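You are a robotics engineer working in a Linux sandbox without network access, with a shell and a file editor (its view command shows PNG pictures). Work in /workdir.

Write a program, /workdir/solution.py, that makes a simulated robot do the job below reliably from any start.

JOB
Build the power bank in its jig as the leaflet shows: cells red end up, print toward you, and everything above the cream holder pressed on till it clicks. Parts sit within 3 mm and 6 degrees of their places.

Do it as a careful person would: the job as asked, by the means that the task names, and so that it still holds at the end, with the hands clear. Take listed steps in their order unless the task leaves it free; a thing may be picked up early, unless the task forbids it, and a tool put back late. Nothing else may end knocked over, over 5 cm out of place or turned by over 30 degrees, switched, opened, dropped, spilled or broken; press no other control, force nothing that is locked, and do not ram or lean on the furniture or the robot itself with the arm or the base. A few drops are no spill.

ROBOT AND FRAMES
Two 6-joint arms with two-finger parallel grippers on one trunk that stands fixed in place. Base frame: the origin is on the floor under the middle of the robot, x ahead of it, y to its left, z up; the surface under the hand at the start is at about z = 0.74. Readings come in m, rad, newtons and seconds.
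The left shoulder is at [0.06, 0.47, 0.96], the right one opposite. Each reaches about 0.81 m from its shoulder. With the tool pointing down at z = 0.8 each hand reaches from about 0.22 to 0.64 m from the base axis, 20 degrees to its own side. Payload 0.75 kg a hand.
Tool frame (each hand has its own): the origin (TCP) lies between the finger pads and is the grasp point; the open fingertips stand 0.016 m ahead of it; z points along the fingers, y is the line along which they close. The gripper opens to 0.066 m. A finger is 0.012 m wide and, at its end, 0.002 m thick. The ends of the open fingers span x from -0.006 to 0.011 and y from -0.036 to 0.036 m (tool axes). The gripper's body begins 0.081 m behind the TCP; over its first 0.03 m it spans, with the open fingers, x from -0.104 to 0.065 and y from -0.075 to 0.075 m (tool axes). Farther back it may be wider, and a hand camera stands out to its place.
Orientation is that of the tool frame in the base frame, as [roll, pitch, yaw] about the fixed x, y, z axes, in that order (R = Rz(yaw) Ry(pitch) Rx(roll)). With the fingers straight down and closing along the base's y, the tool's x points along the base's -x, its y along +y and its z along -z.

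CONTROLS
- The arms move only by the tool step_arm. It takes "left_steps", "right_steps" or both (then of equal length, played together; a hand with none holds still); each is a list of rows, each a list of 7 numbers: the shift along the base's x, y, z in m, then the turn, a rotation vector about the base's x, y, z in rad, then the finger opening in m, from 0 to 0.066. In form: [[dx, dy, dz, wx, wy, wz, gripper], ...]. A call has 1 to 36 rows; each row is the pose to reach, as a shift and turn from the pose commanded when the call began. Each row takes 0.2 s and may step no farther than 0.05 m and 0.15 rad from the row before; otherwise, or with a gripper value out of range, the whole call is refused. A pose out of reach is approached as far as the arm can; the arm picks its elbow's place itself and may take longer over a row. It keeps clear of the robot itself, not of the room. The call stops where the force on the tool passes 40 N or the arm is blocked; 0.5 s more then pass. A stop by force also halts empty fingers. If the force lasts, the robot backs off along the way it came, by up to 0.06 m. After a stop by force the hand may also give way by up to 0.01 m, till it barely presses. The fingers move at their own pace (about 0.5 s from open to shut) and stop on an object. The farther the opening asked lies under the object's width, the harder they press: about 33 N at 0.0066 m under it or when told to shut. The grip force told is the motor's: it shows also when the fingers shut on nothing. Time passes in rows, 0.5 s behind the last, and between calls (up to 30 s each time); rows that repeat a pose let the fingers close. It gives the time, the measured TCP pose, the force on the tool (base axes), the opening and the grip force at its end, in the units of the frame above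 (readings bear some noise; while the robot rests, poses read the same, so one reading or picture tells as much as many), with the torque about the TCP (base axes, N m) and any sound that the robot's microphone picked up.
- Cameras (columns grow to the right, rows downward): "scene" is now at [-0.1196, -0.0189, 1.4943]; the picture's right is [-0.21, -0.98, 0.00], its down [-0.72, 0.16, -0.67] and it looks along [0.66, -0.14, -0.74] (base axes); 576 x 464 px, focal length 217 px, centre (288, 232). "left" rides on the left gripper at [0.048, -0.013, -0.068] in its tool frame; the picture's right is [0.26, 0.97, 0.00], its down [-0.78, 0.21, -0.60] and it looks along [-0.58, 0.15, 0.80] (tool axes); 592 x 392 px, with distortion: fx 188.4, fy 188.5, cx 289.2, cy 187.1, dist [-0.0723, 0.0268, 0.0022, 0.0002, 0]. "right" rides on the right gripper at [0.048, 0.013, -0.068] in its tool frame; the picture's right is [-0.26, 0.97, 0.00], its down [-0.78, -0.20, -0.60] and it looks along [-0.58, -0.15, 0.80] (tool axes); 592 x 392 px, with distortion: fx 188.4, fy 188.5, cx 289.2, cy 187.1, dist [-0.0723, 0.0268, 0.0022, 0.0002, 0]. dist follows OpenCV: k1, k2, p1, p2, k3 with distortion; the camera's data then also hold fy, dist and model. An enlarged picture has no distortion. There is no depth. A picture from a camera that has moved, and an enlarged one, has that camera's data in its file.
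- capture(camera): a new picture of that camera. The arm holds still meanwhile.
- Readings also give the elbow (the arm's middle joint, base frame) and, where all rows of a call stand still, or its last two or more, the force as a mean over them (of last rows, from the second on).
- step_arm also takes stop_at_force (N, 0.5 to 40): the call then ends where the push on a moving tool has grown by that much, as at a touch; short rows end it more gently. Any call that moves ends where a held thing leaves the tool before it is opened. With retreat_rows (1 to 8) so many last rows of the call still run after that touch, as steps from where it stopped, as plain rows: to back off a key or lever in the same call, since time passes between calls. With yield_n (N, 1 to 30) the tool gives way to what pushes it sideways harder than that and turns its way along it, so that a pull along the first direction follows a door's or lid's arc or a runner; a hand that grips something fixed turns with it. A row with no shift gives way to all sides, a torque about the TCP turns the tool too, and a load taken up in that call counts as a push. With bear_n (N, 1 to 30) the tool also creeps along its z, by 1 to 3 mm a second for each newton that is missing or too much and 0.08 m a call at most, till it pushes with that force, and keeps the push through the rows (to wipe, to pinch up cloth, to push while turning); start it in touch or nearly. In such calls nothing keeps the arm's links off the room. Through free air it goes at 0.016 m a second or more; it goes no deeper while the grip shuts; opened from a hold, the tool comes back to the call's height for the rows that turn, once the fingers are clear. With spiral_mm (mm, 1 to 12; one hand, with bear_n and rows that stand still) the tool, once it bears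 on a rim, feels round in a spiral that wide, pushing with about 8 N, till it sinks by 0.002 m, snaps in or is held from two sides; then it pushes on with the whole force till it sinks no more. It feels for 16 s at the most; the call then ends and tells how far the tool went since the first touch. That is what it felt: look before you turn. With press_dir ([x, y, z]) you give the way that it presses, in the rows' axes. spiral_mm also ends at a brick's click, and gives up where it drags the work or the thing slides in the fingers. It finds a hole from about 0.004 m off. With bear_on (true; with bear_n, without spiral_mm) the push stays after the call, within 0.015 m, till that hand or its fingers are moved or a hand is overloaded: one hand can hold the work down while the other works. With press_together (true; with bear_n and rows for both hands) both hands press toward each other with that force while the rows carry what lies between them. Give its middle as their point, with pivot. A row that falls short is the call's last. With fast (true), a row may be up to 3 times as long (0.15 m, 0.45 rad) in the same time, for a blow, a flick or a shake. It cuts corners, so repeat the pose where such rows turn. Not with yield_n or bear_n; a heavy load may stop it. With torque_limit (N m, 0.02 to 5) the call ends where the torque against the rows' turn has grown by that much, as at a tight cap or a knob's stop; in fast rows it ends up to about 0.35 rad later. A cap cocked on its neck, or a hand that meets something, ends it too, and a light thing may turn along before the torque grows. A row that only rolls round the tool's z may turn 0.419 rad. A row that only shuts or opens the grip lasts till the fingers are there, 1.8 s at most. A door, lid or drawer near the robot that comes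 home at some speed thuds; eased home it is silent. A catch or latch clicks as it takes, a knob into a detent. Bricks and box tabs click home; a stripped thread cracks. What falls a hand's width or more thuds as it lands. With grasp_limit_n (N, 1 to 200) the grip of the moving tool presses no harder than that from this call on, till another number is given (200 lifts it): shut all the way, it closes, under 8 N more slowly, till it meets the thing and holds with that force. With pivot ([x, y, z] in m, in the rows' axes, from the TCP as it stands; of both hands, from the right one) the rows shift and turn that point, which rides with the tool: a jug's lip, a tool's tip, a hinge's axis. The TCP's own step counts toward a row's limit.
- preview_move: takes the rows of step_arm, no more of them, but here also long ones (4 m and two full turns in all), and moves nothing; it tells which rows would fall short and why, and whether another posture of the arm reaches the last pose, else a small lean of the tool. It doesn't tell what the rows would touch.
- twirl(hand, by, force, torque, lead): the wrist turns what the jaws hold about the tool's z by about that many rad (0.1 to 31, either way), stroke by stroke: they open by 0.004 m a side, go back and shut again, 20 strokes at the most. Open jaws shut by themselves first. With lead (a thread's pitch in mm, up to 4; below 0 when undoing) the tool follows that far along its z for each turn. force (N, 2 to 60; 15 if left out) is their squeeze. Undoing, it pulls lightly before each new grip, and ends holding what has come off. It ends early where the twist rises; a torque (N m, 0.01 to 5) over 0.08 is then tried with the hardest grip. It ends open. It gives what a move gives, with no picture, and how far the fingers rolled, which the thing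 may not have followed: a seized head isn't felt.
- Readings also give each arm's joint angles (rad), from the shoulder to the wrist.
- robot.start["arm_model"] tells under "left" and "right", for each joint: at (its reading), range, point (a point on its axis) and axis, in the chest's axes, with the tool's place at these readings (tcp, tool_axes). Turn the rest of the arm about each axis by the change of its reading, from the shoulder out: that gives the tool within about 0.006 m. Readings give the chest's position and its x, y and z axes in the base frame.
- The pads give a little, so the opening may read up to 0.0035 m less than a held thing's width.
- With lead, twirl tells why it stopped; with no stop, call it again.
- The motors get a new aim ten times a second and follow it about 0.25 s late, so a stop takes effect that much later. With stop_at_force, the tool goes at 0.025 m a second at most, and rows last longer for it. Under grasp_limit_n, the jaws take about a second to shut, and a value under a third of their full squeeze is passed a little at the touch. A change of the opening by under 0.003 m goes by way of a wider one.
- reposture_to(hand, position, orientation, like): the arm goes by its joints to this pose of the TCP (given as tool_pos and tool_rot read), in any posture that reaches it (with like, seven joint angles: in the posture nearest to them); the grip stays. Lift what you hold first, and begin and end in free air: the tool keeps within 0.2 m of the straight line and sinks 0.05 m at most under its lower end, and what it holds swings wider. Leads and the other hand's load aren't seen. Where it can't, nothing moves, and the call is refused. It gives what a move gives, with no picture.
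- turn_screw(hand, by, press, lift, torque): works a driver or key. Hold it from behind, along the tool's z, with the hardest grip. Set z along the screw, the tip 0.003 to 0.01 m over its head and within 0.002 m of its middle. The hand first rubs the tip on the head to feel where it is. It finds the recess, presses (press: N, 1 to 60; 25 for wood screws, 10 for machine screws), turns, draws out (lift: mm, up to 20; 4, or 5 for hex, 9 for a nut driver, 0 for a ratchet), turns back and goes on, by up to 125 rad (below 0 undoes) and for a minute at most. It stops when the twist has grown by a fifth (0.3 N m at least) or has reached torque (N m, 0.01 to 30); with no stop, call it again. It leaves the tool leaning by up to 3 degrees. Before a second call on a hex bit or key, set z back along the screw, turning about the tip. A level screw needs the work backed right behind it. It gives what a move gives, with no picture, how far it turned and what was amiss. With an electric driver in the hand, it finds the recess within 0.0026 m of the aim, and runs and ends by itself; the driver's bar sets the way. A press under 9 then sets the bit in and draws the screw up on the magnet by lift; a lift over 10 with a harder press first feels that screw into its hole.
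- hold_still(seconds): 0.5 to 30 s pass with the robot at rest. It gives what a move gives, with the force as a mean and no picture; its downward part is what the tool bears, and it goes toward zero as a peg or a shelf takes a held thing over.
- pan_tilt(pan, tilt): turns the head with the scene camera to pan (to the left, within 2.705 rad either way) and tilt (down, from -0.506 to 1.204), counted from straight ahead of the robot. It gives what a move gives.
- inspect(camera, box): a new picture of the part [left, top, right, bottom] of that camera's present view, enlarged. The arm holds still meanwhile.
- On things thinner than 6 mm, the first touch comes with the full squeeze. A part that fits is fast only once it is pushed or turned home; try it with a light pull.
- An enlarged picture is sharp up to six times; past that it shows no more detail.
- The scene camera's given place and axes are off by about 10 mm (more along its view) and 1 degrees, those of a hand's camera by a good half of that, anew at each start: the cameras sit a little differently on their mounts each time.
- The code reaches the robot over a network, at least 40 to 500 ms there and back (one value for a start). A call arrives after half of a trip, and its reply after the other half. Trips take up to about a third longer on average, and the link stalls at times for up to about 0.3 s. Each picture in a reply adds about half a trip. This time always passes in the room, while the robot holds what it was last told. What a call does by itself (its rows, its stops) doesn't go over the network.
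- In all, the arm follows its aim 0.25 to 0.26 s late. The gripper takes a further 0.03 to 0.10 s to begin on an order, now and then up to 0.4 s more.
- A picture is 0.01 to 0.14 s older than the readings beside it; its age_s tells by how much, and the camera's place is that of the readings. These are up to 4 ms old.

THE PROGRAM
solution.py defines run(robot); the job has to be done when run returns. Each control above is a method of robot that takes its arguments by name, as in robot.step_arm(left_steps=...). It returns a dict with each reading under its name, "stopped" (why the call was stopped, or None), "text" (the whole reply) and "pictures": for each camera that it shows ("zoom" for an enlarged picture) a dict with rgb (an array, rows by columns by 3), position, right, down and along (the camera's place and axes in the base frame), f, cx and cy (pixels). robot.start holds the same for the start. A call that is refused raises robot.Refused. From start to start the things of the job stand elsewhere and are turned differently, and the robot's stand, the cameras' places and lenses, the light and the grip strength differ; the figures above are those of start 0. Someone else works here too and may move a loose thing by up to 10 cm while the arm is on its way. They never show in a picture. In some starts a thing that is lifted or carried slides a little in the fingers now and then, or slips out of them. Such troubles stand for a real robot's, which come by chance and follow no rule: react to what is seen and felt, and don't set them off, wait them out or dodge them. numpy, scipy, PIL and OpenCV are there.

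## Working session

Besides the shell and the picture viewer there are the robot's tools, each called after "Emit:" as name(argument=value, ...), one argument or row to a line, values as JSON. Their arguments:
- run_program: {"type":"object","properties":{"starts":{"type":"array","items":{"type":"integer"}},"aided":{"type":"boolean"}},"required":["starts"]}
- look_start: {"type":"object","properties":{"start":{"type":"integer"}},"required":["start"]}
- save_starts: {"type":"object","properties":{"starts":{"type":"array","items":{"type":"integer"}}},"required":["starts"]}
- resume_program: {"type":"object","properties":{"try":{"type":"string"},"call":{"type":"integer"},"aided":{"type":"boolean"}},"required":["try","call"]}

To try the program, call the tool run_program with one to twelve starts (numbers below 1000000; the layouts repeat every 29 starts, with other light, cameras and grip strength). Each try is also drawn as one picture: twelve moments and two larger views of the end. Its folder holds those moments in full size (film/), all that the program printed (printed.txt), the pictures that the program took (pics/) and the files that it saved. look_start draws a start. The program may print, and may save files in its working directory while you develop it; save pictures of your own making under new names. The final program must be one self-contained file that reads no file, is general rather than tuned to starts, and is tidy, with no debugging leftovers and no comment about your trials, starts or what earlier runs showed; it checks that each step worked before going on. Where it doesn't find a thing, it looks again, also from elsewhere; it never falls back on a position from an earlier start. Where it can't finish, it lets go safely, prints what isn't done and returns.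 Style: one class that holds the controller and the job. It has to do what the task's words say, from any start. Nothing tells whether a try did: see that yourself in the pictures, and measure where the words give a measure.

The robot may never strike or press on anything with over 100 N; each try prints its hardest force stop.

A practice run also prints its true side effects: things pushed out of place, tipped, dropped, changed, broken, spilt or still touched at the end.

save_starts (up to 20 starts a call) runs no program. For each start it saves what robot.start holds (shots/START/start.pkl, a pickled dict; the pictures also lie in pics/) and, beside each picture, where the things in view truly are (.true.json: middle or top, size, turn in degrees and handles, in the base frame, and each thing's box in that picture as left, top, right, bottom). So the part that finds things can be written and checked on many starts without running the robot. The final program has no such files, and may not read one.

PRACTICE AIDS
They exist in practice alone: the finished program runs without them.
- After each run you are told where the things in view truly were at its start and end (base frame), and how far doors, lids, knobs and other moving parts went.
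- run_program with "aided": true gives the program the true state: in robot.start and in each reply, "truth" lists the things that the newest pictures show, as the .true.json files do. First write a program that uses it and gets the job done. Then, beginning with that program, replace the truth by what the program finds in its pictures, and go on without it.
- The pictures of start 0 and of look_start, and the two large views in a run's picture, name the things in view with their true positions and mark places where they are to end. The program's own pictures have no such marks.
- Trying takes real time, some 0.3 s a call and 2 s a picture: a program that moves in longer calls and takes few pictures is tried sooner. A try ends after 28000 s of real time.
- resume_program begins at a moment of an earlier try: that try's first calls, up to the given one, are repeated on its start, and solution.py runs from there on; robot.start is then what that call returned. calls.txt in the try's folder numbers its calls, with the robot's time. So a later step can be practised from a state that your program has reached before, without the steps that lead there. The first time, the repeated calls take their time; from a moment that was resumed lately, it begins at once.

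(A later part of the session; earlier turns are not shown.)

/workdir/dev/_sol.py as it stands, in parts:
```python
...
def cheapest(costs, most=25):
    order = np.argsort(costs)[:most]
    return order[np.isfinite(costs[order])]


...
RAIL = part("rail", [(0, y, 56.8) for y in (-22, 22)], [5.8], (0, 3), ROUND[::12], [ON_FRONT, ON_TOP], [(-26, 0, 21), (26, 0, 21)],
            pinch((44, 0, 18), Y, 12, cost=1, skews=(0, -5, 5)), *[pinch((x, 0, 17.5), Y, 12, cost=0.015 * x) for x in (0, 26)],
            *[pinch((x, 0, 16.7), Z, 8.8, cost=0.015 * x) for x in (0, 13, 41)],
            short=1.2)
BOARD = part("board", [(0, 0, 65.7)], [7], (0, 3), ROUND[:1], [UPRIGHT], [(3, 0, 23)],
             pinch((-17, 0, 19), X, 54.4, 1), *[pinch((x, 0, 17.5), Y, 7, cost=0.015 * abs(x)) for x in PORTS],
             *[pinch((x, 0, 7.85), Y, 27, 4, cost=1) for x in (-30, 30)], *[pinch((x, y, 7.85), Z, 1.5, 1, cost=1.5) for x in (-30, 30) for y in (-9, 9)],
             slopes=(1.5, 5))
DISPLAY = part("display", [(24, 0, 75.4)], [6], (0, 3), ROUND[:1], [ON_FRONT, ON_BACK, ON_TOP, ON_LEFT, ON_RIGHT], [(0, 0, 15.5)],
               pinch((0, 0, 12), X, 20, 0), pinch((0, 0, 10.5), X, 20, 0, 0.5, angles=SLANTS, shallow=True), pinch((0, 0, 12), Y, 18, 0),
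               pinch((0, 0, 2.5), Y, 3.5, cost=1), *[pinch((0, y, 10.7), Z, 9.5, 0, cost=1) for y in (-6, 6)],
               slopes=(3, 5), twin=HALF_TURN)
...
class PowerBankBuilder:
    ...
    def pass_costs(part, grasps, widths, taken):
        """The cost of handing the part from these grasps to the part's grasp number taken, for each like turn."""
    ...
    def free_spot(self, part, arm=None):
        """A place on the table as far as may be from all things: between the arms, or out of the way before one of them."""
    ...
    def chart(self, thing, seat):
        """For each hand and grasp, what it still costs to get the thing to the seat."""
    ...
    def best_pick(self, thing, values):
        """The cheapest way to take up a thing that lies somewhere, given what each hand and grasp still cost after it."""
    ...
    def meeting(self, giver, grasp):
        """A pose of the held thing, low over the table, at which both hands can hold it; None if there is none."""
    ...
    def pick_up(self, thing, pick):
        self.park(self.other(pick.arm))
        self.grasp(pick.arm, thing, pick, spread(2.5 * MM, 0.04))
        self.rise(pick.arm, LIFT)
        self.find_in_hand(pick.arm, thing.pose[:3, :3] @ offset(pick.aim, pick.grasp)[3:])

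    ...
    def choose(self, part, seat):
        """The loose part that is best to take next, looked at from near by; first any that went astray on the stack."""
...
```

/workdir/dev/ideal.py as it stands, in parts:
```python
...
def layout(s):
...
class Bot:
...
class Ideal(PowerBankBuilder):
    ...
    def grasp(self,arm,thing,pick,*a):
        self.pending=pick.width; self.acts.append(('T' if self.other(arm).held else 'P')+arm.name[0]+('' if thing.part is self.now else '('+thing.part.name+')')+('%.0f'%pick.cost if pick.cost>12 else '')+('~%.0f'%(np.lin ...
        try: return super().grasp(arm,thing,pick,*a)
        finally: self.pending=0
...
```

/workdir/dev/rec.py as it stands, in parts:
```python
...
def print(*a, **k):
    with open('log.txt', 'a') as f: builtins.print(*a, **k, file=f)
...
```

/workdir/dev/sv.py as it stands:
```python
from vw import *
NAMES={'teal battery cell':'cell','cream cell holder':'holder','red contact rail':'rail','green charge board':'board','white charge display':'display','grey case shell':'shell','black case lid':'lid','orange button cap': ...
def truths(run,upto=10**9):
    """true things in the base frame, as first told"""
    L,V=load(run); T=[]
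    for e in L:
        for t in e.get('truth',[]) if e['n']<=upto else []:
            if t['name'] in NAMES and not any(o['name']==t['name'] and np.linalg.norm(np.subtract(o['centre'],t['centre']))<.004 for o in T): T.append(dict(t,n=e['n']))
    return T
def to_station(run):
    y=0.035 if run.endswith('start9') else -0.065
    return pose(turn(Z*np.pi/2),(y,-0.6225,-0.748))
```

```bash
cd /workdir; sed -n 112,166p src/e_parts.py; cat dev/ideal.py; diff dev/src_034/d_arm.py src/d_arm.py; diff dev/src_034/g_plan.py src/g_plan.py
```

```text
    It has to find its way in at the entries, in mm over the seat; it lands short of them by some mm, its foot sloping by
    so many degrees along x and y. It may be let go between the two heights of release, and is then pressed home at the
    presses, with firm newtons at least. It looks alike after its turns, has the outline of its twin and lies safely on its rests."""
    body = SHAPES[name]
    grasps, widths, costs = map(np.array, zip(*[row for rows in pinches for row in rows]))
    own = placed((body, EYE))
    free, dense = hand_gaps(grasps, widths, own) > -1.2 * MM, surface(body, 3000).points
    for width in set(widths):
        free[widths == width] &= distances(carry(inverse(grasps[widths == width]), dense), placed((fingers_shape(width), EYE)), MM).min(1) > -0.7 * MM
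    end_on = (np.linalg.norm(carry(grasps, MOUNT[:3, 3] * [1, 0, 1])[:, :2], axis=1) < 0.018) & (body.size[2] > 3 * body.size[0])
    grasps, widths, costs = grasps[free], widths[free], (costs + 2 * end_on)[free]
    room = [np.min([hand_gaps(grasps @ pose(at=-back * Z), np.minimum(widths + 2 * spare, WIDEST), own) for back in (0, 0.008, 0.02)], 0) for spare in SPARES]
    attitudes = unlike(turns, pose(turn(np.array(TILTS[name]) * DEG)), 7.5 if body.size.max() > 0.03 else 15)
    return Record(name=name, shape=body, colour=body.solids[0].colour, middle=body.middle, size=body.size, skin=surface(body, 500),
                  points=np.vstack([s.corners for s in body.solids] + [body.edges[::4, :3], surface(body, 150).points]),
                  turns=turns, twin=twin, attitudes=attitudes, rests=unlike(turns, np.array(rests), 15),
                  grasps=grasps, widths=widths, costs=costs, room=np.array(room), passes={},
                  seats=pose(at=np.array(seats) * MM), entries=np.array(entries) * MM, release=np.array(release) * MM,
                  slopes=np.array(slopes) * DEG, short=short * MM, presses=np.array(presses) * MM, clicks=clicks, firm=firm)


HALF, SLANTS = range(0, 181, 15), (-75, -60, -45, 45, 60, 75)
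CELL = part("cell", [(x, y, 4) for x, y in CELL_SPOTS], [18], (0, 8), ROUND, [UPRIGHT], [(0, 0, 65)],
            *[pinch((0, 0, z), X, 18.5, bite, angles=HALF) for z, bite in ((57, 3), (36, 4), (14, 4))],
            slopes=(3, 4), clicks=False, firm=3)
HOLDER = part("holder", [(0, 0, 56)], [13], (9.5, 10), ROUND[::12], [UPRIGHT], [(16, 0, 16.8), (-16, 0, 16.8)],
              pinch((0, 0, 13.5), X, 39.8, 1), *[pinch((x, 0, 13.5), Y, 13.9, 1, cost=0.02 * x) for x in (0, 13)],
              short=0.4, clicks=False, firm=3)
RAIL = part("rail", [(0, y, 56.8) for y in (-22, 22)], [5.8], (0, 3), ROUND[::12], [ON_FRONT, ON_TOP], [(-26, 0, 21), (26, 0, 21)],
            pinch((44, 0, 18), Y, 12, cost=1, skews=(0, -5, 5)), *[pinch((x, 0, 17.5), Y, 12, cost=0.015 * x) for x in (0, 26)],
            *[pinch((x, 0, 16.7), Z, 8.8, cost=0.015 * x) for x in (0, 13, 41)],
            short=1.2)
BOARD = part("board", [(0, 0, 65.7)], [7], (0, 3), ROUND[:1], [UPRIGHT], [(3, 0, 23)],
             pinch((-17, 0, 19), X, 54.4, 1), *[pinch((x, 0, 17.5), Y, 7, cost=0.015 * abs(x)) for x in PORTS],
             *[pinch((x, 0, 7.85), Y, 27, 4, cost=1) for x in (-30, 30)], *[pinch((x, y, 7.85), Z, 1.5, 1, cost=1.5) for x in (-30, 30) for y in (-9, 9)],
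             slopes=(1.5, 5))
DISPLAY = part("display", [(24, 0, 75.4)], [6], (0, 3), ROUND[:1], [ON_FRONT, ON_BACK, ON_TOP, ON_LEFT, ON_RIGHT], [(0, 0, 15.5)],
               pinch((0, 0, 12), X, 20, 0), pinch((0, 0, 10.5), X, 20, 0, 0.5, angles=SLANTS, shallow=True), pinch((0, 0, 12), Y, 18, 0),
               pinch((0, 0, 2.5), Y, 3.5, cost=1), *[pinch((0, y, 10.7), Z, 9.5, 0, cost=1) for y in (-6, 6)],
               slopes=(3, 5), twin=HALF_TURN)
SHELL = part("shell", [(0, 0, 3.6)], [60, 18.4], (0, 8), ROUND[:1], [UPRIGHT], [(0, -36.5, 88), (0, 36.5, 88)],
             *[pinch((x, y, 79), X, 3, cost=0.03 * abs(y)) for x in (-60.5, 60.5) for y in (-18, 0, 18)],
             *[pinch((x, y, 79), Y, 3, cost=0.03 * abs(x)) for x in (-30, 0, 30) for y in (-36.5, 36.5)],
             twin=HALF_TURN)
LID = part("lid", [(0, 0, 86.6)], [5], (0, 3), ROUND[:1], [UPRIGHT], [(-4, -9, 8), (0, 19.2, 21.5)],
           pinch((0, 19.2, 16), X, 55, 1), *[pinch((x, 19.2, 16), Y, 11, cost=0.02 * abs(x)) for x in (-18, 0, 18)],
           slopes=(1.5, 2), firm=18)
BUTTON = part("button", [(41.8, 0, 85.3)], [9.2], (0, 5), ROUND, [UPRIGHT, ON_TOP, ON_FRONT], [(0, 0, 14)],
              pinch((0, 0, 10), X, 10, angles=HALF), pinch((0, 0, 5), X, 10, angles=HALF), pinch((0, 0, 7), Z, 14, 1, cost=1, angles=(0,)),
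              slopes=(3, 4), twin=END_OVER_END)
PLUG = part("plug", [(x, 0, 83.6) for x in PORTS], [5], (0, 4), ROUND[::12], [ON_FRONT, ON_TOP], [(0, 0, 20)],
            pinch((0, 0, 16.5), X, 16, 1), pinch((0, 0, 16.5), X, 16, 0.5, 2, angles=SLANTS, shallow=True), pinch((0, 0, 16), Y, 9, 1),
            pinch((0, 0, 4), Y, 4.7, 1, cost=1), pinch((0, 0, 10), Z, 19.7, 1, cost=1))
PARTS = (CELL, HOLDER, RAIL, BOARD, DISPLAY, SHELL, LID, BUTTON, PLUG)
"""ideal.py [-v] starts... : the planner on surveyed layouts with a perfect robot"""
from sv import *
import _sol, time, traceback, os, builtins
VERB='-v' in sys.argv
if not VERB: _sol.print=lambda *a,**k:None
def layout(s):
    runs=[r for r in ('029_start%d'%s,'028_start%d'%s) if os.path.exists('/workdir/runs/'+r)]
    job=job_from(runs[0]+'/final.pkl'); S=to_station(runs[0])
    if s==3: job.things=[t for t in job.things if np.linalg.norm(t.pose[:2,3]-[.312,-.087])>.02]+[mk(PLUG,257,112,-8,20)]
    if s==11: job.things.append(mk(PLUG,205,-115,0,40))
    for t in job.things:
        if t.part is CELL and t.pose[2,2]<-.9: t.pose=pose(at=np.r_[t.pose[:2,3],0])
    for o in truths(runs[0]):
        part=KIND[NAMES[o['name']]]; c=carry(S,np.array(o['centre']))
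        if not any(t.part is part and np.linalg.norm(carry(t.pose,part.middle)-c)<.02 for t in job.things):
            R=turn(Z*(o['yaw']+90)*DEG)@turn(X*o['tilt']*DEG); job.things.append(Record(part=part,pose=pose(R,c-R@part.middle),mishaps=0,seated=False,faced=True))
    for t in job.things:
        t.faced=True
        if t.part is SHELL and t.pose[2,2]>.999: t.pose=shifted(t.pose,Z*((ground(carry(t.pose,t.part.points))-carry(t.pose,t.part.points)[:,2]).max()))
    return job
def mk(part,x,y,z,yaw): return Record(part=part,pose=pose(turn(Z*yaw*DEG),np.array([x,y,z])*MM),mishaps=0,seated=False,faced=True)
_sol.locate=lambda body,start,pic,cover,tries=0: Record(pose=start,seems=start,match=1.0,seen=99,cover=cover)
class Bot:
    n=0
    class Refused(Exception): pass
class Ideal(PowerBankBuilder):
    def lead(self,arm,joints,ways): return np.zeros(6)
    def trace(self,*a): pass
    def moved(self,arm,j):
        self.robot.n+=1; arm.joints=arm.aim=np.array(j)
        if arm.held:
            arm.held.pose=self.tool(arm)@inverse(arm.grasp)
        return {'stopped':None,arm.name+'_force':0}
    def play(self,arm,aims,width=None):
        if width is not None: arm.width=width; arm.opening=max(width,self.pending if width==0 else 0)
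        return self.moved(arm,aims[-1])
    def swing(self,arm,joints,splits=2): self.moved(arm,joints)
    def look(self,arm,points=None):
        self.robot.n+=1; return Record(hands=[],pose=EYE,blockers=None)
    def face(self,*a): pass
    def survey(self,part):
        for a in self.arms: self.park(a)
        self.robot.n+=3; return []
    def examine(self,thing,scene): self.robot.n+=4
    def grasp(self,arm,thing,pick,*a):
        self.pending=pick.width; self.acts.append(('T' if self.other(arm).held else 'P')+arm.name[0]+('' if thing.part is self.now else '('+thing.part.name+')')+('%.0f'%pick.cost if pick.cost>12 else '')+('~%.0f'%(np.linalg.norm(offset(pick.aim,pick.grasp)[3:])/DEG) if not np.allclose(pick.aim,pick.grasp) else ''))
        try: return super().grasp(arm,thing,pick,*a)
        finally: self.pending=0
    def set_down(self,arm,goal,*a):
        self.acts.append('R'+('' if arm.held.part is self.now else '('+arm.held.part.name+')')); return super().set_down(arm,goal,*a)
    def insert(self,arm,goal,seat):
        c=self.seat_costs(arm,arm.held.part,seat,arm.grasp[None],np.array([arm.grip_width]),self.obstacles())[1].min()
        self.acts.append('I%.0f'%c); thing=arm.held; super().insert(arm,goal,seat); thing.pose=seat
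    def rake(self,thing,stroke):
        self.acts.append('RAKE%s%.0f'%(stroke.arm.name[0],stroke.cost)); super().rake(thing,stroke)
        a,b=carry(stroke.first,PAD),carry(stroke.last,PAD); c=carry(thing.pose,thing.part.middle); d=(b-a)*(1-.015/np.linalg.norm(b-a)); h=a+.015*unit(b-a)
        if thing.part.size[0]>.05 and np.linalg.norm((h-c)[:2])>.015:
            tail=c-unit((h-c)*[1,1,0])*.03; ang=np.arctan2(*(h+d-tail)[1::-1])-np.arctan2(*(h-tail)[1::-1]); R=turn(Z*ang)
            thing.pose=shifted(pose(R,h-R@h),d)@thing.pose
        else: thing.pose=shifted(thing.pose,d)
        self.things.append(thing)
    def press(self,*a):
        super().press(*a[:2],0,3); self.owed=0
    def inspect_seat(self,*a): self.robot.n+=1; return 0
def evaluate(s,only=None):
    job=layout(s); job.__class__=Ideal; job.robot=Bot(); job.owed=0; job.popped=False; job.last_seen={}; job.faults=[]; job.pending=0; out=[]; t0=time.time()
    for part,seat in job.steps():
        job.acts=[]; job.now=part; job.owed=int(part.clicks)
        if only and part.name not in only: ok=False
        else:
            if VERB: print('==',part.name)
            n=len(out); 
            for _ in range(3):
                try: job.mount(part,seat); ok=True; break
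                except Snag as e:
                    ok=False
                    if 'drawn' not in str(e): job.acts.append('!!%s!!'%e); break
            out.append(part.name[:2]+':'+''.join(a+',' for a in job.acts)[:-1])
        if not ok:
            t=next((a.held for a in job.arms if a.held),None) or min(job.loose(part),key=lambda t:-t.pose[0,3])
            for a in job.arms: a.held=None; job.moved(a,PARKED); a.base=a.home
            t.pose=seat; t.seated=True
    print(s,'calls',job.robot.n,'cpu %.0f'%(time.time()-t0),' '.join(out),flush=True)
if __name__=='__main__':
    only=[a for a in sys.argv[1:] if a in KIND]
    for s in [int(a) for a in sys.argv[1:] if a.isdigit()] or range(19): evaluate(s,only)
103c103
<         rows += [(x, y, z, 0.3 * (step - 2.5)) for x in xs for y in ys if along == 0 or x in (x0, x1) or y in (y0, y1)]
---
>         rows += [(x, y, z, 0.3 * (step - 2.5) + 0.035 * max(-z - 10, 0)) for x in xs for y in ys if along == 0 or x in (x0, x1) or y in (y0, y1)]
41c41
<         costs = 3 * self.reach_costs(arm, shifted(tools, part.release / 2 * Z), sloping, shifted(sloping, -HOVER * Z)).min(-1)
---
>         costs = 3 * self.reach_costs(arm, shifted(tools, part.release.mean() * Z), sloping, shifted(sloping, -HOVER * Z)).min(-1)
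43c43
<         openings, high = np.tile(widths, len(goals))[ok] + 2 * SPARES[0], shifted(tools[ok], part.release * Z)
---
>         openings, high = np.tile(widths, len(goals))[ok] + 2 * SPARES[0], shifted(tools[ok], part.release[1] * Z)
103c103
<     def eased_costs(self, arm, thing, grasps, rise, twist):
---
>     def eased_costs(self, arm, thing, grasps, rise, twist, lean):
107,110c107,110
<         pivots = carry(tools, PAD)
<         swings = shifted(pose(turn(twist * Z)), pivots - pivots @ turn(twist * Z).T)
<         if twist:
<             widths = widths / np.cos(twist) + 0.012 * np.tan(abs(twist))
---
>         pivots, swings = pose(at=carry(tools, PAD)), pose(turn(twist * Z + lean * np.cross(tools[:, :3, 1], Z)))
>         swings = pivots @ swings @ inverse(pivots)
>         if twist or lean:
>             widths = widths / np.cos(twist + lean) + 0.012 * np.tan(abs(twist + lean))
112c112
<             costs += 12 * (widths > 0.5 * part.size.max())
---
>             costs += 12 * (widths > 0.5 * part.size.max()) * bool(twist)
117c117
<         costs[(np.abs(tools[:, 2, 1]) > 0.3) & bool(rise or twist)] = np.inf
---
>         costs[(np.abs(tools[:, 2, 1]) > 0.3) & bool(rise or twist or lean)] = np.inf
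124c124
<         for rise, twist, cost in EASINGS:
---
>         for rise, twist, lean, cost in EASINGS:
127c127
<                     costs, openings, held, aims = self.eased_costs(arm, thing, grasps, rise, twist)
---
>                     costs, openings, held, aims = self.eased_costs(arm, thing, grasps, rise, twist, lean)
```

```bash
cd /workdir; cat src/h_handle.py src/j_job.py
```

```text
    # ------------------------------------------------------------ handling parts

    def come_to(self, arm, *tools):
        """Travels to the first of some tool poses, in the posture that serves best for all of them."""
        joints = self.postures(arm, tools[0])
        costs = self.reach_costs(arm, *tools) + 0.1 * np.nan_to_num(np.abs(joints - arm.joints).sum(1))
        if not np.isfinite(costs.min()):
            raise Snag("out of the %s arm's reach" % arm.name)
        self.travel(arm, joints[costs.argmin()])

    def clear_above(self, arm, tool, joints, least=0.0):
        """The lowest pose straight over a tool pose at which the hand and its load are clear of all things."""
        tools = shifted(tool, np.outer(np.arange(least, 0.125, 0.005), Z))
        joints = self.posture_near(arm, tools, joints)
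        reached = np.minimum.accumulate(leeway(joints)) > 0.05
        return tools[np.where(reached, np.minimum(self.arm_gaps(arm, np.nan_to_num(joints), self.obstacles()), 0.018), -1).argmax()]

    def come_over(self, arm, *tools):
        """Like come_to, but the last stretch between other things leads straight down."""
        above = self.clear_above(arm, tools[0], self.postures(arm, tools[0])[self.reach_costs(arm, *tools).argmin()])
        self.come_to(arm, above, *tools)
        if above[2, 3] > tools[0][2, 3]:
            self.glide(arm, tools[0], 6 * MM)

    def rise(self, arm, least):
        self.glide(arm, self.clear_above(arm, self.tool(arm), arm.joints, least))

    def find_in_hand(self, arm, swing=np.zeros(3)):
        """Measures how the held thing sits between the fingers, which may have failed to swing it round."""
        thing, tool = arm.held, self.tool(arm)
        cover = turned(spread([1.5 * MM, 0.4 * MM, 1.5 * MM], [0.05, 0.06, 0.03]), tool[:3, :3]) + spread(0.01 * np.linalg.norm(swing), 0)
        cover[3:, 3:] += 0.5 * np.outer(swing, swing)
        pic = self.look_at(arm, thing)
        found = track(thing.part.shape, thing.pose, pic, about(cover, thing.pose, carry(tool, PAD)), ASTRAY)
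        self.trace("in hand", found, thing.pose, tool)  #D
        if found.match > 0.4:
            self.put(thing, found.pose)
            self.face(thing, pic)

    def grasp(self, arm, thing, pick, doubt):
        """Comes up to a thing, takes aim by the hand's camera and closes the fingers on it."""
        body, back = thing.part.shape, pose(at=-RUN_IN * Z)
        grasp, width, opening = pick.aim, pick.width, pick.opening
        self.grip(arm, opening)
        self.come_to(arm, thing.pose @ grasp @ back, thing.pose @ grasp, shifted(thing.pose @ grasp, LIFT * Z))
        anchor, cover = thing.pose, about(doubt, thing.pose, carry(thing.pose, thing.part.middle))
        found = track(body, anchor, self.look_at(arm, thing), cover, SLID)
        self.trace("far", found, anchor)  #D
        if found.match < 0.5:
            if self.on_stack(thing):
                self.forget(thing)
            raise Snag("the %s is not where it was" % thing.part.name)
        self.put(thing, found.pose)
        near = pose(at=-0.016 * Z)
        self.glide(arm, thing.pose @ grasp @ near)
        found = locate(body, thing.pose, self.look_at(arm, thing), found.cover + spread(0.3 * MM, 0.005))
        self.trace("near", found, thing.pose)  #D
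        self.put(thing, found.pose)
        self.settle(arm, thing.pose @ grasp @ near, 1.8 * MM, tries=2)
        self.glide(arm, thing.pose @ grasp, 4 * MM)
        self.settle(arm, thing.pose @ grasp, 1.4 * MM)
        self.trace("at", None, thing.pose @ grasp, self.tool(arm))  #D
        self.grip(arm, 0)
        print("   opening %.1f for %.1f" % (arm.opening / MM, width / MM))  #D
        if not width - max(4.5 * MM, 0.1 * width) < arm.opening < max(width + 2.5 * MM, opening - 2 * SPARES[2]):
            self.relax(arm)
            self.let_go(arm, opening)
            raise Snag("the fingers missed the %s" % thing.part.name)
        tool, aimed = self.tool(arm), thing.pose @ grasp
        centred = shifted(aimed @ inverse(pick.grasp), tool[:3, 1] * (tool[:3, 1] @ (tool[:3, 3] - aimed[:3, 3])))
        arm.held, arm.grasp, arm.grip_width = thing, inverse(centred) @ tool, width

    def let_go(self, arm, opening, away=RUN_IN):
        """Opens the fingers and draws them back."""
        tool, arm.held = self.tool(arm), None
        self.grip(arm, opening)
        self.glide(arm, tool @ pose(at=-away * Z))

    def pick_up(self, thing, pick):
        self.park(self.other(pick.arm))
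        self.grasp(pick.arm, thing, pick, spread(2.5 * MM, 0.04))
        self.rise(pick.arm, LIFT)
        self.find_in_hand(pick.arm, thing.pose[:3, :3] @ offset(pick.aim, pick.grasp)[3:])

    def set_down(self, arm, goal):
        thing, tool = arm.held, goal @ arm.grasp
        self.come_to(arm, shifted(tool, 0.025 * Z), tool)
        self.glide(arm, shifted(tool, 5 * MM * Z))
        self.settle(arm, shifted(tool, 5 * MM * Z), 2.5 * MM, tries=2)
        self.glide(arm, shifted(tool, -3 * MM * Z), 2 * MM, learn=False)
        self.trace("down", None, goal, thing.pose)  #D
        at = shifted(goal, (thing.pose[:3, 3] - goal[:3, 3]) * [1, 1, 0])
        self.let_go(arm, arm.grip_width + 2 * SPARES[2])
        thing.pose = at

    def rest(self, arm, aside=False):
        """Sets the held thing down in the safest way that there is."""
        part, solids = arm.held.part, self.obstacles()
        for attitudes in (part.rests, part.attitudes):
            for spot in (self.free_spot(part, each) for each in ((arm, None) if aside else (None, arm))):
                goals, costs = self.rest_costs(arm, self.resting_places(part, spot, attitudes), solids)
                if np.isfinite(costs.min()):
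                    return self.set_down(arm, goals[costs.argmin()])
        raise Snag("there is no place to set down the %s" % part.name)

    def rake(self, thing, stroke):
        """Draws a thing nearer with the shut fingertips."""
        arm = stroke.arm
        self.park(self.other(arm))
        self.grip(arm, 0)
        self.come_over(arm, shifted(stroke.first, 0.025 * Z), stroke.first)
        found = locate(thing.part.shape, thing.pose, self.look_at(arm, thing), spread(2.5 * MM, 0.03))
        step = carry(found.pose, thing.part.middle) - carry(thing.pose, thing.part.middle)
        self.trace("rake", found, thing.pose)  #D
        self.forget(thing)
        self.glide(arm, shifted(stroke.first, step), 4 * MM)
        self.settle(arm, shifted(stroke.first, step), 1.5 * MM)
        self.glide(arm, shifted(stroke.last, step), 4 * MM, learn=False)
        self.glide(arm, shifted(self.tool(arm), 0.04 * Z))

    def make_way(self, thing, seat, cost):
        """Sets aside a loose thing that makes another one hard to take or to seat; tells whether there was one."""
        ends = np.array([thing.pose[:3, 3], seat[:3, 3]])
        reaches = [(np.linalg.norm(each.pose[:3, 3] - ends, axis=1).min() - 2 * each.part.size.max(), each) for each in self.loose() if each is not thing]
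        for _, blocker in sorted((pair for pair in reaches if pair[0] < 0.04), key=lambda pair: pair[0])[:4]:
            self.forget(blocker)
            eased = self.best_pick(thing, self.chart(thing, seat).values).cost
            self.things.append(blocker)
            if eased < cost - 10:
                part, solids = blocker.part, self.obstacles(blocker)
                values = [self.pick_table(arm, part, self.resting_places(part, self.free_spot(part, arm)), solids)[0].min((0, 1)) for arm in self.arms]
                pick = self.best_pick(blocker, values + part.costs)
                print("  blocker", part.name, "%.1f -> %.1f, %.1f" % (cost, eased, pick.cost))  #D
                if pick.cost < cost - eased:
                    self.pick_up(blocker, pick)
                    self.rest(pick.arm, aside=True)
                    return True
        return False

    def hand_over(self, giver, pick):
        thing, taker = giver.held, self.other(giver)
        tool = pick.goal @ giver.grasp
        self.come_to(giver, tool, tool @ pose(at=-RUN_IN * Z))
        self.relax(giver)
        self.find_in_hand(giver)
        self.grasp(taker, thing, pick, spread(2.5 * MM, 0.03))
        giver.held = None
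        self.let_go(giver, giver.grip_width + 2 * SPARES[1], 0.06)
        self.find_in_hand(taker)
        self.park(giver)

    def fetch(self, thing, seat):
        """Gets a thing into a hand in such a way that it can be seated; tells the hand and the pose to aim for."""
        chart = self.chart(thing, seat)
        print("  chart", chart.values.min(1).round(1))  #D
        for _ in range(8):
            arm = next((arm for arm in self.arms if arm.held), None)
            if arm is None:
                pick = self.best_pick(thing, chart.values)
                print("  pick", round(pick.cost, 1), *([pick.arm.name, carry(pick.grasp, PAD) * 1e3, pick.width] if pick.cost < 1e9 else []))  #D
                if pick.cost > AWKWARD and self.make_way(thing, seat, pick.cost):
                    chart = self.chart(thing, seat)
                    continue
                stroke = self.best_rake(thing) if pick.cost > chart.values.min() + AWKWARD else Record(cost=np.inf)
                if stroke.cost < pick.cost - AWKWARD:
                    self.rake(thing, stroke)
                    raise Snag("the %s lay too far off and has been drawn nearer" % thing.part.name)
                if not np.isfinite(pick.cost):
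                    raise Snag("there is no way to take the %s" % thing.part.name)
                self.pick_up(thing, pick)
                continue
            move = self.best_move(arm, chart)
            print("  move", arm.name, move.action, round(move.cost, 1))  #D
            if move.action == "seat":
                return arm, move.goal
            if move.action == "rest":
                self.set_down(arm, move.goal)
            else:
                self.hand_over(arm, move)
        raise Snag("the %s does not get into a fit grasp" % thing.part.name)

    # ------------------------------------------------------------ seating parts

    def stack(self, but=None):
        return joined((BASE, EYE), *[(thing.part.shape, thing.pose) for thing in self.things if thing.seated and thing is not but])

    def on_stack(self, thing):
        """Whether a thing lies on what is in the jig."""
        free = all(thing is not arm.held for arm in self.arms)
        return free and (np.abs(carry(thing.pose, thing.part.middle)[:2]) < BASE.size[:2] / 2 + 5 * MM).all()

    def watch(self, arm, target):
        """Sets a free hand's camera to look at a place on the jig from the side."""
        solids = self.obstacles(arm=arm)
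        joints = np.vstack([self.vantages(arm, target, distance, (55 * DEG, 75 * DEG)) for distance in (0.17, 0.21, 0.26)])
        eyes = (self.tool(arm, joints) @ arm.eye)[:, :3, 3]
        upright = (self.tool(arm, joints) @ arm.eye)[:, 2, 1]
        costs = 20 * np.linalg.norm(eyes - target, axis=1) + 0.15 * np.abs(joints - arm.joints).sum(1) + upright + 2 * unit(eyes - target)[:, 0] * -arm.signs[0]
        joints = joints[np.argsort(costs)[:80]]
        free = self.arm_gaps(arm, joints, solids) > 0.014
        if free.any():
            self.travel(arm, joints[free.argmax()])
            self.relax(arm)

    def register(self, arm, thing, seat):
        """A picture of a thing at its seat, by which the arm's frame is also set right against the stack."""
        frame = np.vstack([carry(seat, thing.part.points), seat[:3, 3] + 0.035 * np.array([X, -X, Y, -Y])])
        pic = self.look_at(arm, thing, frame)
        hiders, pic.blockers = pic.blockers, placed(*pic.hands, (thing.part.shape, thing.pose)).planes
        cover = about(spread(1.2 * MM, 0.005), EYE, seat[:3, 3])
        found = track(self.stack(thing), EYE, pic, cover, (2 * MM, 0.04))
        self.trace("stack " + arm.name, found, EYE, None, seat[:3, 3])  #D
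        if found.match > 0.4 and found.seen > 40:
            arm.base, pic.pose, cover = inverse(found.pose) @ arm.base, inverse(found.pose) @ pic.pose, found.cover
            if arm.held:
                thing.pose = inverse(found.pose) @ thing.pose
        pic.blockers, pic.cover = hiders, cover + about(spread(0.1 * MM, 0.001), EYE, seat[:3, 3])
        return pic

    def measure(self, arms, thing, seat, cover, *doubts):
        """Measures a thing against the stack with the hands' cameras; tells how well the best picture matches."""
        best = 0
        for arm in arms:
            pic = self.register(arm, thing, seat)
            found = track(thing.part.shape, thing.pose, pic, cover, *doubts)
            self.trace("  thing", found, thing.pose)  #D
            best = max(best, found.match)
            if found.match > 0.45:
                self.put(thing, found.pose)
                cover = found.cover
        return best

    @staticmethod
    def bearings(arm):
        """The level directions outward from an arm to the jig, and across."""
        outward = unit(-arm.base[:3, 3] * [1, 1, 0])
        return np.array([outward, np.cross(Z, outward)])

    def tool_over(self, arm, goal, height, aside=(0, 0), sloping=1.0):
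        """The tool's pose that has the held thing so high over its goal, and aside along the arm's bearings."""
        return nudged(goal, np.r_[aside @ self.bearings(arm) + height * Z, sloping * self.slope(arm, arm.held.part)]) @ arm.grasp

    def foot(self, arm, goal):
        """How far aside of its goal and how high over it the held thing is."""
        step = arm.held.pose[:3, 3] - goal[:3, 3]
        return self.bearings(arm) @ step, step[2]

    def clicked(self, thing):
        return thing.part.clicks and not self.owed

    def slide(self, arm, goal, entry, floor, aside):
        """Lands the held thing short of an opening, far corner first, and slides it outward till it drops in.

        Tells whether it went in, and the places that it swept."""
        thing, part = arm.held, arm.held.part
        ready = self.tool_over(arm, goal, entry + 5 * MM, aside - [part.short, 0])
        self.glide(arm, ready, 4 * MM)
        miss = self.settle(arm, ready, [0.8 * MM, 0.8 * MM, 3 * MM], inverse(arm.grasp)[:3, 3], 3, thing.part.size.max())
        before = self.foot(arm, goal)
        tools = [self.tool_over(arm, goal, entry - down * MM, [aside[0] - short * part.short, before[0][1]], sloping) for down, short, sloping in STROKE]
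        reply = self.follow(arm, self.posture_near(arm, np.array(tools), arm.joints), learn=False)
        at, height = self.foot(arm, goal)
        print("   peck", self.robot.n, (aside * 1e3).round(1), round(miss, 1), (np.r_[before] * 1e3).round(1), (np.r_[at, height] * 1e3).round(1), (offset(goal, thing.pose)[3:] * 1e3).round(), reply[arm.name + "_force"])  #D
        if floor < height < entry - 2.5 * MM and not self.clicked(thing):
            reply = self.glide(arm, self.tool_over(arm, goal, floor or -1.5 * MM, at / 2, 0), 2.5 * MM, learn=False)
            height = self.foot(arm, goal)[1]
            print("   sunk", (np.r_[self.foot(arm, goal)] * 1e3).round(1), (offset(goal, arm.held.pose)[3:] * 1e3).round(), reply[arm.name + "_force"])  #D
        if self.clicked(thing) or height < min(max(floor + 4 * MM, entry - 7 * MM), max(entry - 2.5 * MM, floor)):
            return True, None
        self.glide(arm, self.tool_over(arm, goal, entry + 9 * MM, at), 5 * MM, learn=False)
        return False, np.linspace(before[0], at, 7)

    def jab(self, arm, goal, entry, floor, aside):
        """Lands the held thing right on a tight opening and bears down on it.

        It may stick there however little it went in, so it is not lifted again; this tells the same as slide."""
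        thing, foot = arm.held, inverse(arm.grasp)[:3, 3]
        way_down = arm.base[:3, :3] @ jacobian(arm.joints, foot)[:3, 1]
        ready = shifted(self.tool_over(arm, goal, entry, aside), way_down / way_down[2] * 3.5 * MM)
        self.glide(arm, ready, 4 * MM)
        miss = self.settle(arm, ready, [0.45 * MM, 0.45 * MM, 2.5 * MM], foot, 8, thing.part.size.max())
        before = self.foot(arm, goal)  #D
        for _ in range(3):
            if self.foot(arm, goal)[1] > entry + 1.2 * MM:
                self.dip(arm, self.foot(arm, goal)[1] - entry + 1.5 * MM)
        touching, give = arm.aim, self.give(arm, foot)
        print("   jab", self.robot.n, (aside * 1e3).round(1), round(miss, 1), (np.r_[before] * 1e3).round(1), (np.r_[self.foot(arm, goal)] * 1e3).round(1), (offset(goal, thing.pose)[3:] * 1e3).round())  #D
        for force in (4, 7, 10):
            if not self.clicked(thing) and self.foot(arm, goal)[1] > floor:
                reply = self.play(arm, [touching + give * (force - less) for less in (3, 2, 1, 0)])
                print("    F", force, (np.r_[self.foot(arm, goal)] * 1e3).round(1), (offset(goal, thing.pose)[3:] * 1e3).round(), reply[arm.name + "_force"])  #D
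        self.play(arm, np.linspace(arm.aim, touching, 4)[1:])
        return True, None

    def enter(self, arm, goal, seat, entry, floor):
        """Leads the held thing past a rim and down to a height, trying the likeliest places first."""
        thing, tight = arm.held, arm.held.part is PLUG
        spots = np.mgrid[-4:4.1:0.25, -3:3.1:0.25].reshape(2, -1).T * MM
        chances = 1 / (1 + np.square(spots / MM).sum(1)) ** 2
        viewers = [arm]
        for attempt in range(12):
            if attempt == (0 if tight else 3):
                self.watch(self.other(arm), seat[:3, 3] + (entry + 0.01) * Z)
                viewers.append(self.other(arm))
            if attempt in (0, 1, 3, 6, 9):
                self.measure(viewers, thing, seat, about(spread(0.8 * MM, 0.015), thing.pose, carry(self.tool(arm), PAD)), SLID)
            entered, tried = (self.jab if tight else self.slide)(arm, goal, entry, floor, spots[chances.argmax()])
            if entered:
                return
            chances *= 1 - 0.7 * np.exp(-np.square((spots - tried[:, None]) / (0.8 * MM)).sum(2).min(0))
        raise Snag("the %s does not enter its seat" % thing.part.name)

    def insert(self, arm, goal, seat):
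        """Leads the held thing into its seat as far as there is room for the fingers, and lets it go."""
        part, opening = arm.held.part, arm.grip_width + 2 * SPARES[0]
        heights = np.linspace(*part.release, 9)
        gaps = hand_gaps(np.array([self.tool_over(arm, goal, height, sloping=0) for height in heights]), opening, self.obstacles())
        lowest = heights[np.argmax(gaps > min(0.5 * MM, gaps.max() - 0.1 * MM))]
        print("   lowest", lowest, (gaps * 1e3).round(1))  #D
        self.come_over(arm, self.tool_over(arm, goal, part.entries[0] + HOVER), self.tool_over(arm, goal, part.release.mean(), sloping=0))
        for entry, floor in zip(part.entries, [*part.entries[1:] + HOVER, lowest]):
            self.enter(arm, goal, seat, entry, floor)
        self.let_go(arm, arm.opening + 3.3 * MM if gaps.max() < MM else opening, 0.03)

    def press(self, arm, point, least, most):
        """Presses down on a point with the shut fingertips, ever harder, till no click is owed or the force is at its most."""
        tilt, way, roll = np.mgrid[25:66:8, -40:41:10, 0:360:90].reshape(3, -1) * DEG
        tools, tips = fingertip_poses(point, way + np.arctan2(*(point - arm.base[:3, 3])[1::-1]), tilt, roll)
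        costs = self.reach_costs(arm, shifted(tools, 0.015 * Z), shifted(tools, -4 * MM * Z)).min(-1) + 2 * tilt + 0.3 * (1 - np.cos(roll))
        costs += gap_cost(hand_gaps(shifted(tools, 4 * MM * Z), 0, self.obstacles(arm=arm)))
        if not np.isfinite(costs.min()):
            return
        tool, tip = tools[costs.argmin()], tips[costs.argmin()]
        self.rise(arm, 0.015)
        self.grip(arm, 0)
        self.come_to(arm, shifted(tool, 0.015 * Z), tool)
        self.glide(arm, shifted(tool, 5 * MM * Z), 4 * MM)
        self.settle(arm, shifted(tool, 5 * MM * Z), [MM, MM, 2.5 * MM], tip)
        self.glide(arm, shifted(tool, -4 * MM * Z), 3 * MM, learn=False)
        print("   press tilt %.0f roll %.0f touch" % (tilt[costs.argmin()] / DEG, roll[costs.argmin()] / DEG), ((carry(self.tool(arm), tip) - point) * 1e3).round(1))  #D
        touching, give = arm.aim, self.give(arm, tip)
        for force in range(3, max(least, most) + 1, 3):
            if self.owed or force <= least:
                reply = self.play(arm, [touching + give * (force - 1.5), touching + give * force])
                print("    F", force, ((carry(self.tool(arm), tip) - point) * 1e3).round(1), reply[arm.name + "_force"])  #D
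        self.play(arm, np.linspace(arm.aim, touching, 4)[1:])
        self.glide(arm, shifted(self.tool(arm), 0.02 * Z), learn=False)

    @staticmethod
    def seat_near(thing, seat):
        """The seat, turned as the thing is."""
        like = seat @ thing.part.turns
        return like[np.linalg.norm(offset(like, thing.pose)[:, 3:], axis=1).argmin()]

    def inspect_seat(self, arm, thing, seat):
        """Makes sure that a thing that was let go lies in its seat, and tells how high over it."""
        part, seat = thing.part, self.seat_near(thing, seat)
        thing.pose, best = shifted(seat, np.clip(thing.pose[2, 3] - seat[2, 3], 0, 0.006) / 2 * Z * (not self.clicked(thing))), 0
        for viewer in (arm, self.other(arm)):
            if viewer is not arm:
                self.watch(viewer, carry(seat, part.middle))
            match = self.measure((viewer,), thing, seat, spread([0.7 * MM, 0.7 * MM, 3 * MM], 0.03), *(() if self.clicked(thing) else (SLID, ASTRAY)))
            step, best = offset(seat, thing.pose), max(best, match)
            print("   seated %.2f" % match, (step * 1e3).round(1))  #D
            near = np.linalg.norm(step[:2]) < 2.5 * MM and step[2] < part.release[1] + 1.5 * MM and np.linalg.norm(step[3:5]) < 10 * DEG
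            if match > 0.45 and near or self.clicked(thing):
                return step[2]
        if best < 0.45:
            self.forget(thing)
        raise Snag("the %s is not in its seat" % part.name)
    # ------------------------------------------------------------ the job

    def secure(self, arm, thing, seat):
        """Makes sure that a thing lies in its seat, and presses it home till it clicks; also any that came loose."""
        part, height = thing.part, self.inspect_seat(arm, thing, seat)
        for most in (12, 18, 24):
            earlier = [each for each in self.things[::-1] if each.seated and each.part.clicks and self.popped]
            for each, point in [(each, point) for each in [thing] + earlier for point in each.part.presses]:
                if self.owed or not part.clicks and height > 2.5 * MM:
                    self.press(arm, carry(each.pose, point), each.part.firm, most)
                    height = self.inspect_seat(arm, thing, seat)
            if height > part.entries[-1] - MM and not self.clicked(thing):
                break
        if height > 2.5 * MM and not self.clicked(thing):
            raise Snag("the %s does not go home" % part.name)
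        if self.owed:
            self.faults.append("no click was heard from the " + part.name)
        thing.pose, thing.seated = self.seat_near(thing, seat), True

    def choose(self, part, seat):
        """The loose part that is best to take next, looked at from near by; first any that went astray on the stack."""
        scene = self.survey(part)
        things = self.loose(part)
        if not things:
            raise Snag("no %s is to be seen" % part.name)
        for thing in filter(self.on_stack, things):
            return thing
        if len(things) > 1:
            chart = self.chart(things[0], seat)
            things.sort(key=lambda thing: self.best_pick(thing, chart.values).cost + 2 * thing.mishaps)
        self.examine(things[0], scene)
        return things[0]

    def mount(self, part, seat):
        """Finds a part, brings it to its seat and makes it fast there."""
        thing = self.choose(part, seat)
        arm, goal = self.fetch(thing, seat)
        thing.mishaps += 1
        self.insert(arm, goal, seat)
        self.secure(arm, thing, seat)

    def free_hands(self):
        """Sets down what a hand still holds."""
        for arm in sorted(self.arms, key=lambda arm: arm.held is not None):
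            for _ in range(3):
                try:
                    self.rise(arm, 0.02)
                    if arm.held:
                        self.rest(arm)
                    self.park(arm)
                    break
                except Snag as snag:
                    print("Snag: %s." % snag)

    def steps(self):
        """The parts and their seats in the leaflet's order: the cells far from the nearer arm first, the middle plug last."""
        shoulder = min((arm.home[:3, 3] for arm in self.arms), key=np.linalg.norm)
        cells = sorted(CELL.seats, key=lambda seat: -np.linalg.norm(seat[:3, 3] - shoulder))
        steps = [(part, seat) for part in PARTS for seat in (cells if part is CELL else part.seats)]
        return steps[:-2] + steps[:-3:-1]

    def step(self, part, seat):
        self.owed, self.popped = int(part.clicks), False
        for _ in range(TRIES):
            try:
                self.mount(part, seat)
                return True
            except Snag as snag:
                print("Snag: %s." % snag)
                self.free_hands()
            finally:
                for arm in self.arms:
                    arm.base = arm.home
        return False
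```

```bash
cd /workdir/dev; cat > /tmp/t1.py <<'EOF'
from sv import *
import _sol
for part in (RAIL,BOARD,DISPLAY):
    print(part.name,len(part.grasps),[int((part.widths==w).sum()) for w in sorted(set(part.widths))], sorted(set(part.widths)))
    print(' room', np.round(part.room.max(0)*1e3,1)[::6])
EOF
./py /tmp/t1.py; timeout 200 ./py ideal.py -v rail 0 2>&1 | grep -v '^   \|^  thing\|far\|near' | head -50
```

```text
rail 308 [98, 210] [np.float64(0.0088), np.float64(0.012)]
 room [ 7.   7.   7.   7.   7.   7.   7.   7.   7.   7.   7.   7.   7.   7.   7.   7.   1.1  7.   7.   7.   7.   7.   7.   7.   7.   7.   7.   7.   7.   7.   7.   7.   7.   5.4  7.   0.7  7.1  7.1  3.3  7.1  6.8  5.7  3.4
  2.5  5.8 -0.5  4.6  7.1  7.1  7.1  7.1  4.1]
board 264 [80, 62, 96, 26] [np.float64(0.0015), np.float64(0.007), np.float64(0.027), np.float64(0.0544)]
 room [ 2.3  0.6 -0.6  0.   1.1  4.7  1.2  4.   6.9  4.   3.7  5.7  4.7  3.6  4.7  7.   6.4  2.2  7.   7.   7.   7.   7.   7.   7.   7.   7.   7.   6.4  5.4  7.   0.8  3.3  2.1  1.4  3.3  2.1 -1.1  1.8  2.9  0.3  0.4  2.9
  1.8]
display 160 [12, 40, 48, 60] [np.float64(0.0035), np.float64(0.0095), np.float64(0.018000000000000002), np.float64(0.02)]
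 room [ 7.   7.   7.   7.   7.   7.   7.   7.   7.   7.   7.   7.   7.   7.   7.   7.   7.   7.  -0.2  2.   1.   1.8  3.   1.   1.   4.3  1. ]
== rail
  chart [3.7 6.7]
  pick 8.4 left [ 0.  -2.  16.7] 0.0088
  move left rest 11.3
  pick 8.1 left [-0.  -2.  16.7] 0.0088
  move left rest 11.3
  pick 8.1 left [-0.  -2.  16.7] 0.0088
  move left rest 11.3
  pick 8.1 left [-0.  -2.  16.7] 0.0088
  move left rest 11.3
== rail
  chart [10.3 13.4]
  pick 27.2 left [-42.59   0.    16.59] 0.012
0 calls 117 cpu 42 ra:Pl,R,Pl,R,Pl,R,Pl,R,!!the rail does not get into a fit grasp!! ra:Pl27~30,!!there is no way on with the rail!!
```

```bash
cd /workdir/dev; cat > /tmp/t1.py <<'EOF'
import sys; sys.argv=['x','-v']
from ideal import *
job=layout(0); job.__class__=Ideal; job.robot=Bot(); job.owed=0; job.popped=False; job.last_seen={}; job.faults=[]; job.pending=0; job.acts=[]; job.now=RAIL
seat=RAIL.seats[0]
thing=job.choose(RAIL,seat); chart=job.chart(thing,seat); pick=job.best_pick(thing,chart.values); job.pick_up(thing,pick)
arm=pick.arm
values=chart.values[int(arm is job.arms[0])]
print(arm.name,[a.name for a in job.arms])
for taken in cheapest(values,10):
    c=job.pass_costs(RAIL,arm.grasp[None],np.array([arm.grip_width]),taken)[:,0]
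    print(taken,values[taken],c)
    if np.isfinite(c.min()): print('   meeting', job.meeting(arm,RAIL.turns[c.argmin()]@RAIL.grasps[taken]) is not None)
print(job.free_spot(RAIL))
EOF
./py /tmp/t1.py; grep -n "PLATFORM" ../src/*.py; grep -n PLATFORM src_034/*.py
```

```text
   opening 8.8 for 8.8
left ['right', 'left']
13 3.0745775273621443 [3.94 4.11]
   meeting False
12 4.138865277672267 [4.02 4.02]
   meeting False
17 4.641892837455088 [3.94 4.11]
   meeting False
166 5.493858162233885 [4.03 4.02]
   meeting False
15 6.283879495900913 [4.02 4.02]
   meeting False
7 7.14512171194311 [3.94 4.11]
   meeting False
167 7.242602505752335 [4.08 4.02]
   meeting False
159 7.928751057235201 [inf inf]
118 7.928751057235202 [inf inf]
11 8.335426142418163 [3.94 4.11]
   meeting False
[-0.06 -0.35  0.  ]
../src/e_parts.py:29:PLATFORM = shape(box((-300, 170), 1300, (775, 840), None)[-1:])
../src/f_job.py:206:        return placed((ROOM, EYE), (PLATFORM, self.room), (STATION, EYE), (BASE, EYE), *self.lying(but), *(self.arm_solids(self.other(arm)) if arm else []))
../src/f_job.py:290:        pic.blockers = placed(*pic.hands, *self.lying(thing), (BASE, EYE), (FIXTURES, EYE), (PLATFORM, self.room)).planes
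../src/i_survey.py:16:        pic.blockers = placed(*pic.hands, *known, (FIXTURES, EYE), (PLATFORM, self.room)).planes
../src/i_survey.py:23:        for body, m in pic.hands + [(WALLS, EYE), (PLATFORM, self.room)]:
../src/i_survey.py:36:        hiders, solids = placed(*self.lying(but), (BASE, EYE), (PLATFORM, self.room)).planes, self.obstacles()
src_034/e_parts.py:29:PLATFORM = shape(box((-300, 185), 1300, (700, 840), None)[-1:])
src_034/f_job.py:205:        return placed((ROOM, EYE), (PLATFORM, self.room), (STATION, EYE), (BASE, EYE), *self.lying(but), *(self.arm_solids(self.other(arm)) if arm else []))
src_034/i_survey.py:23:        for body, m in pic.hands + [(WALLS, EYE), (PLATFORM, self.room)]:
```

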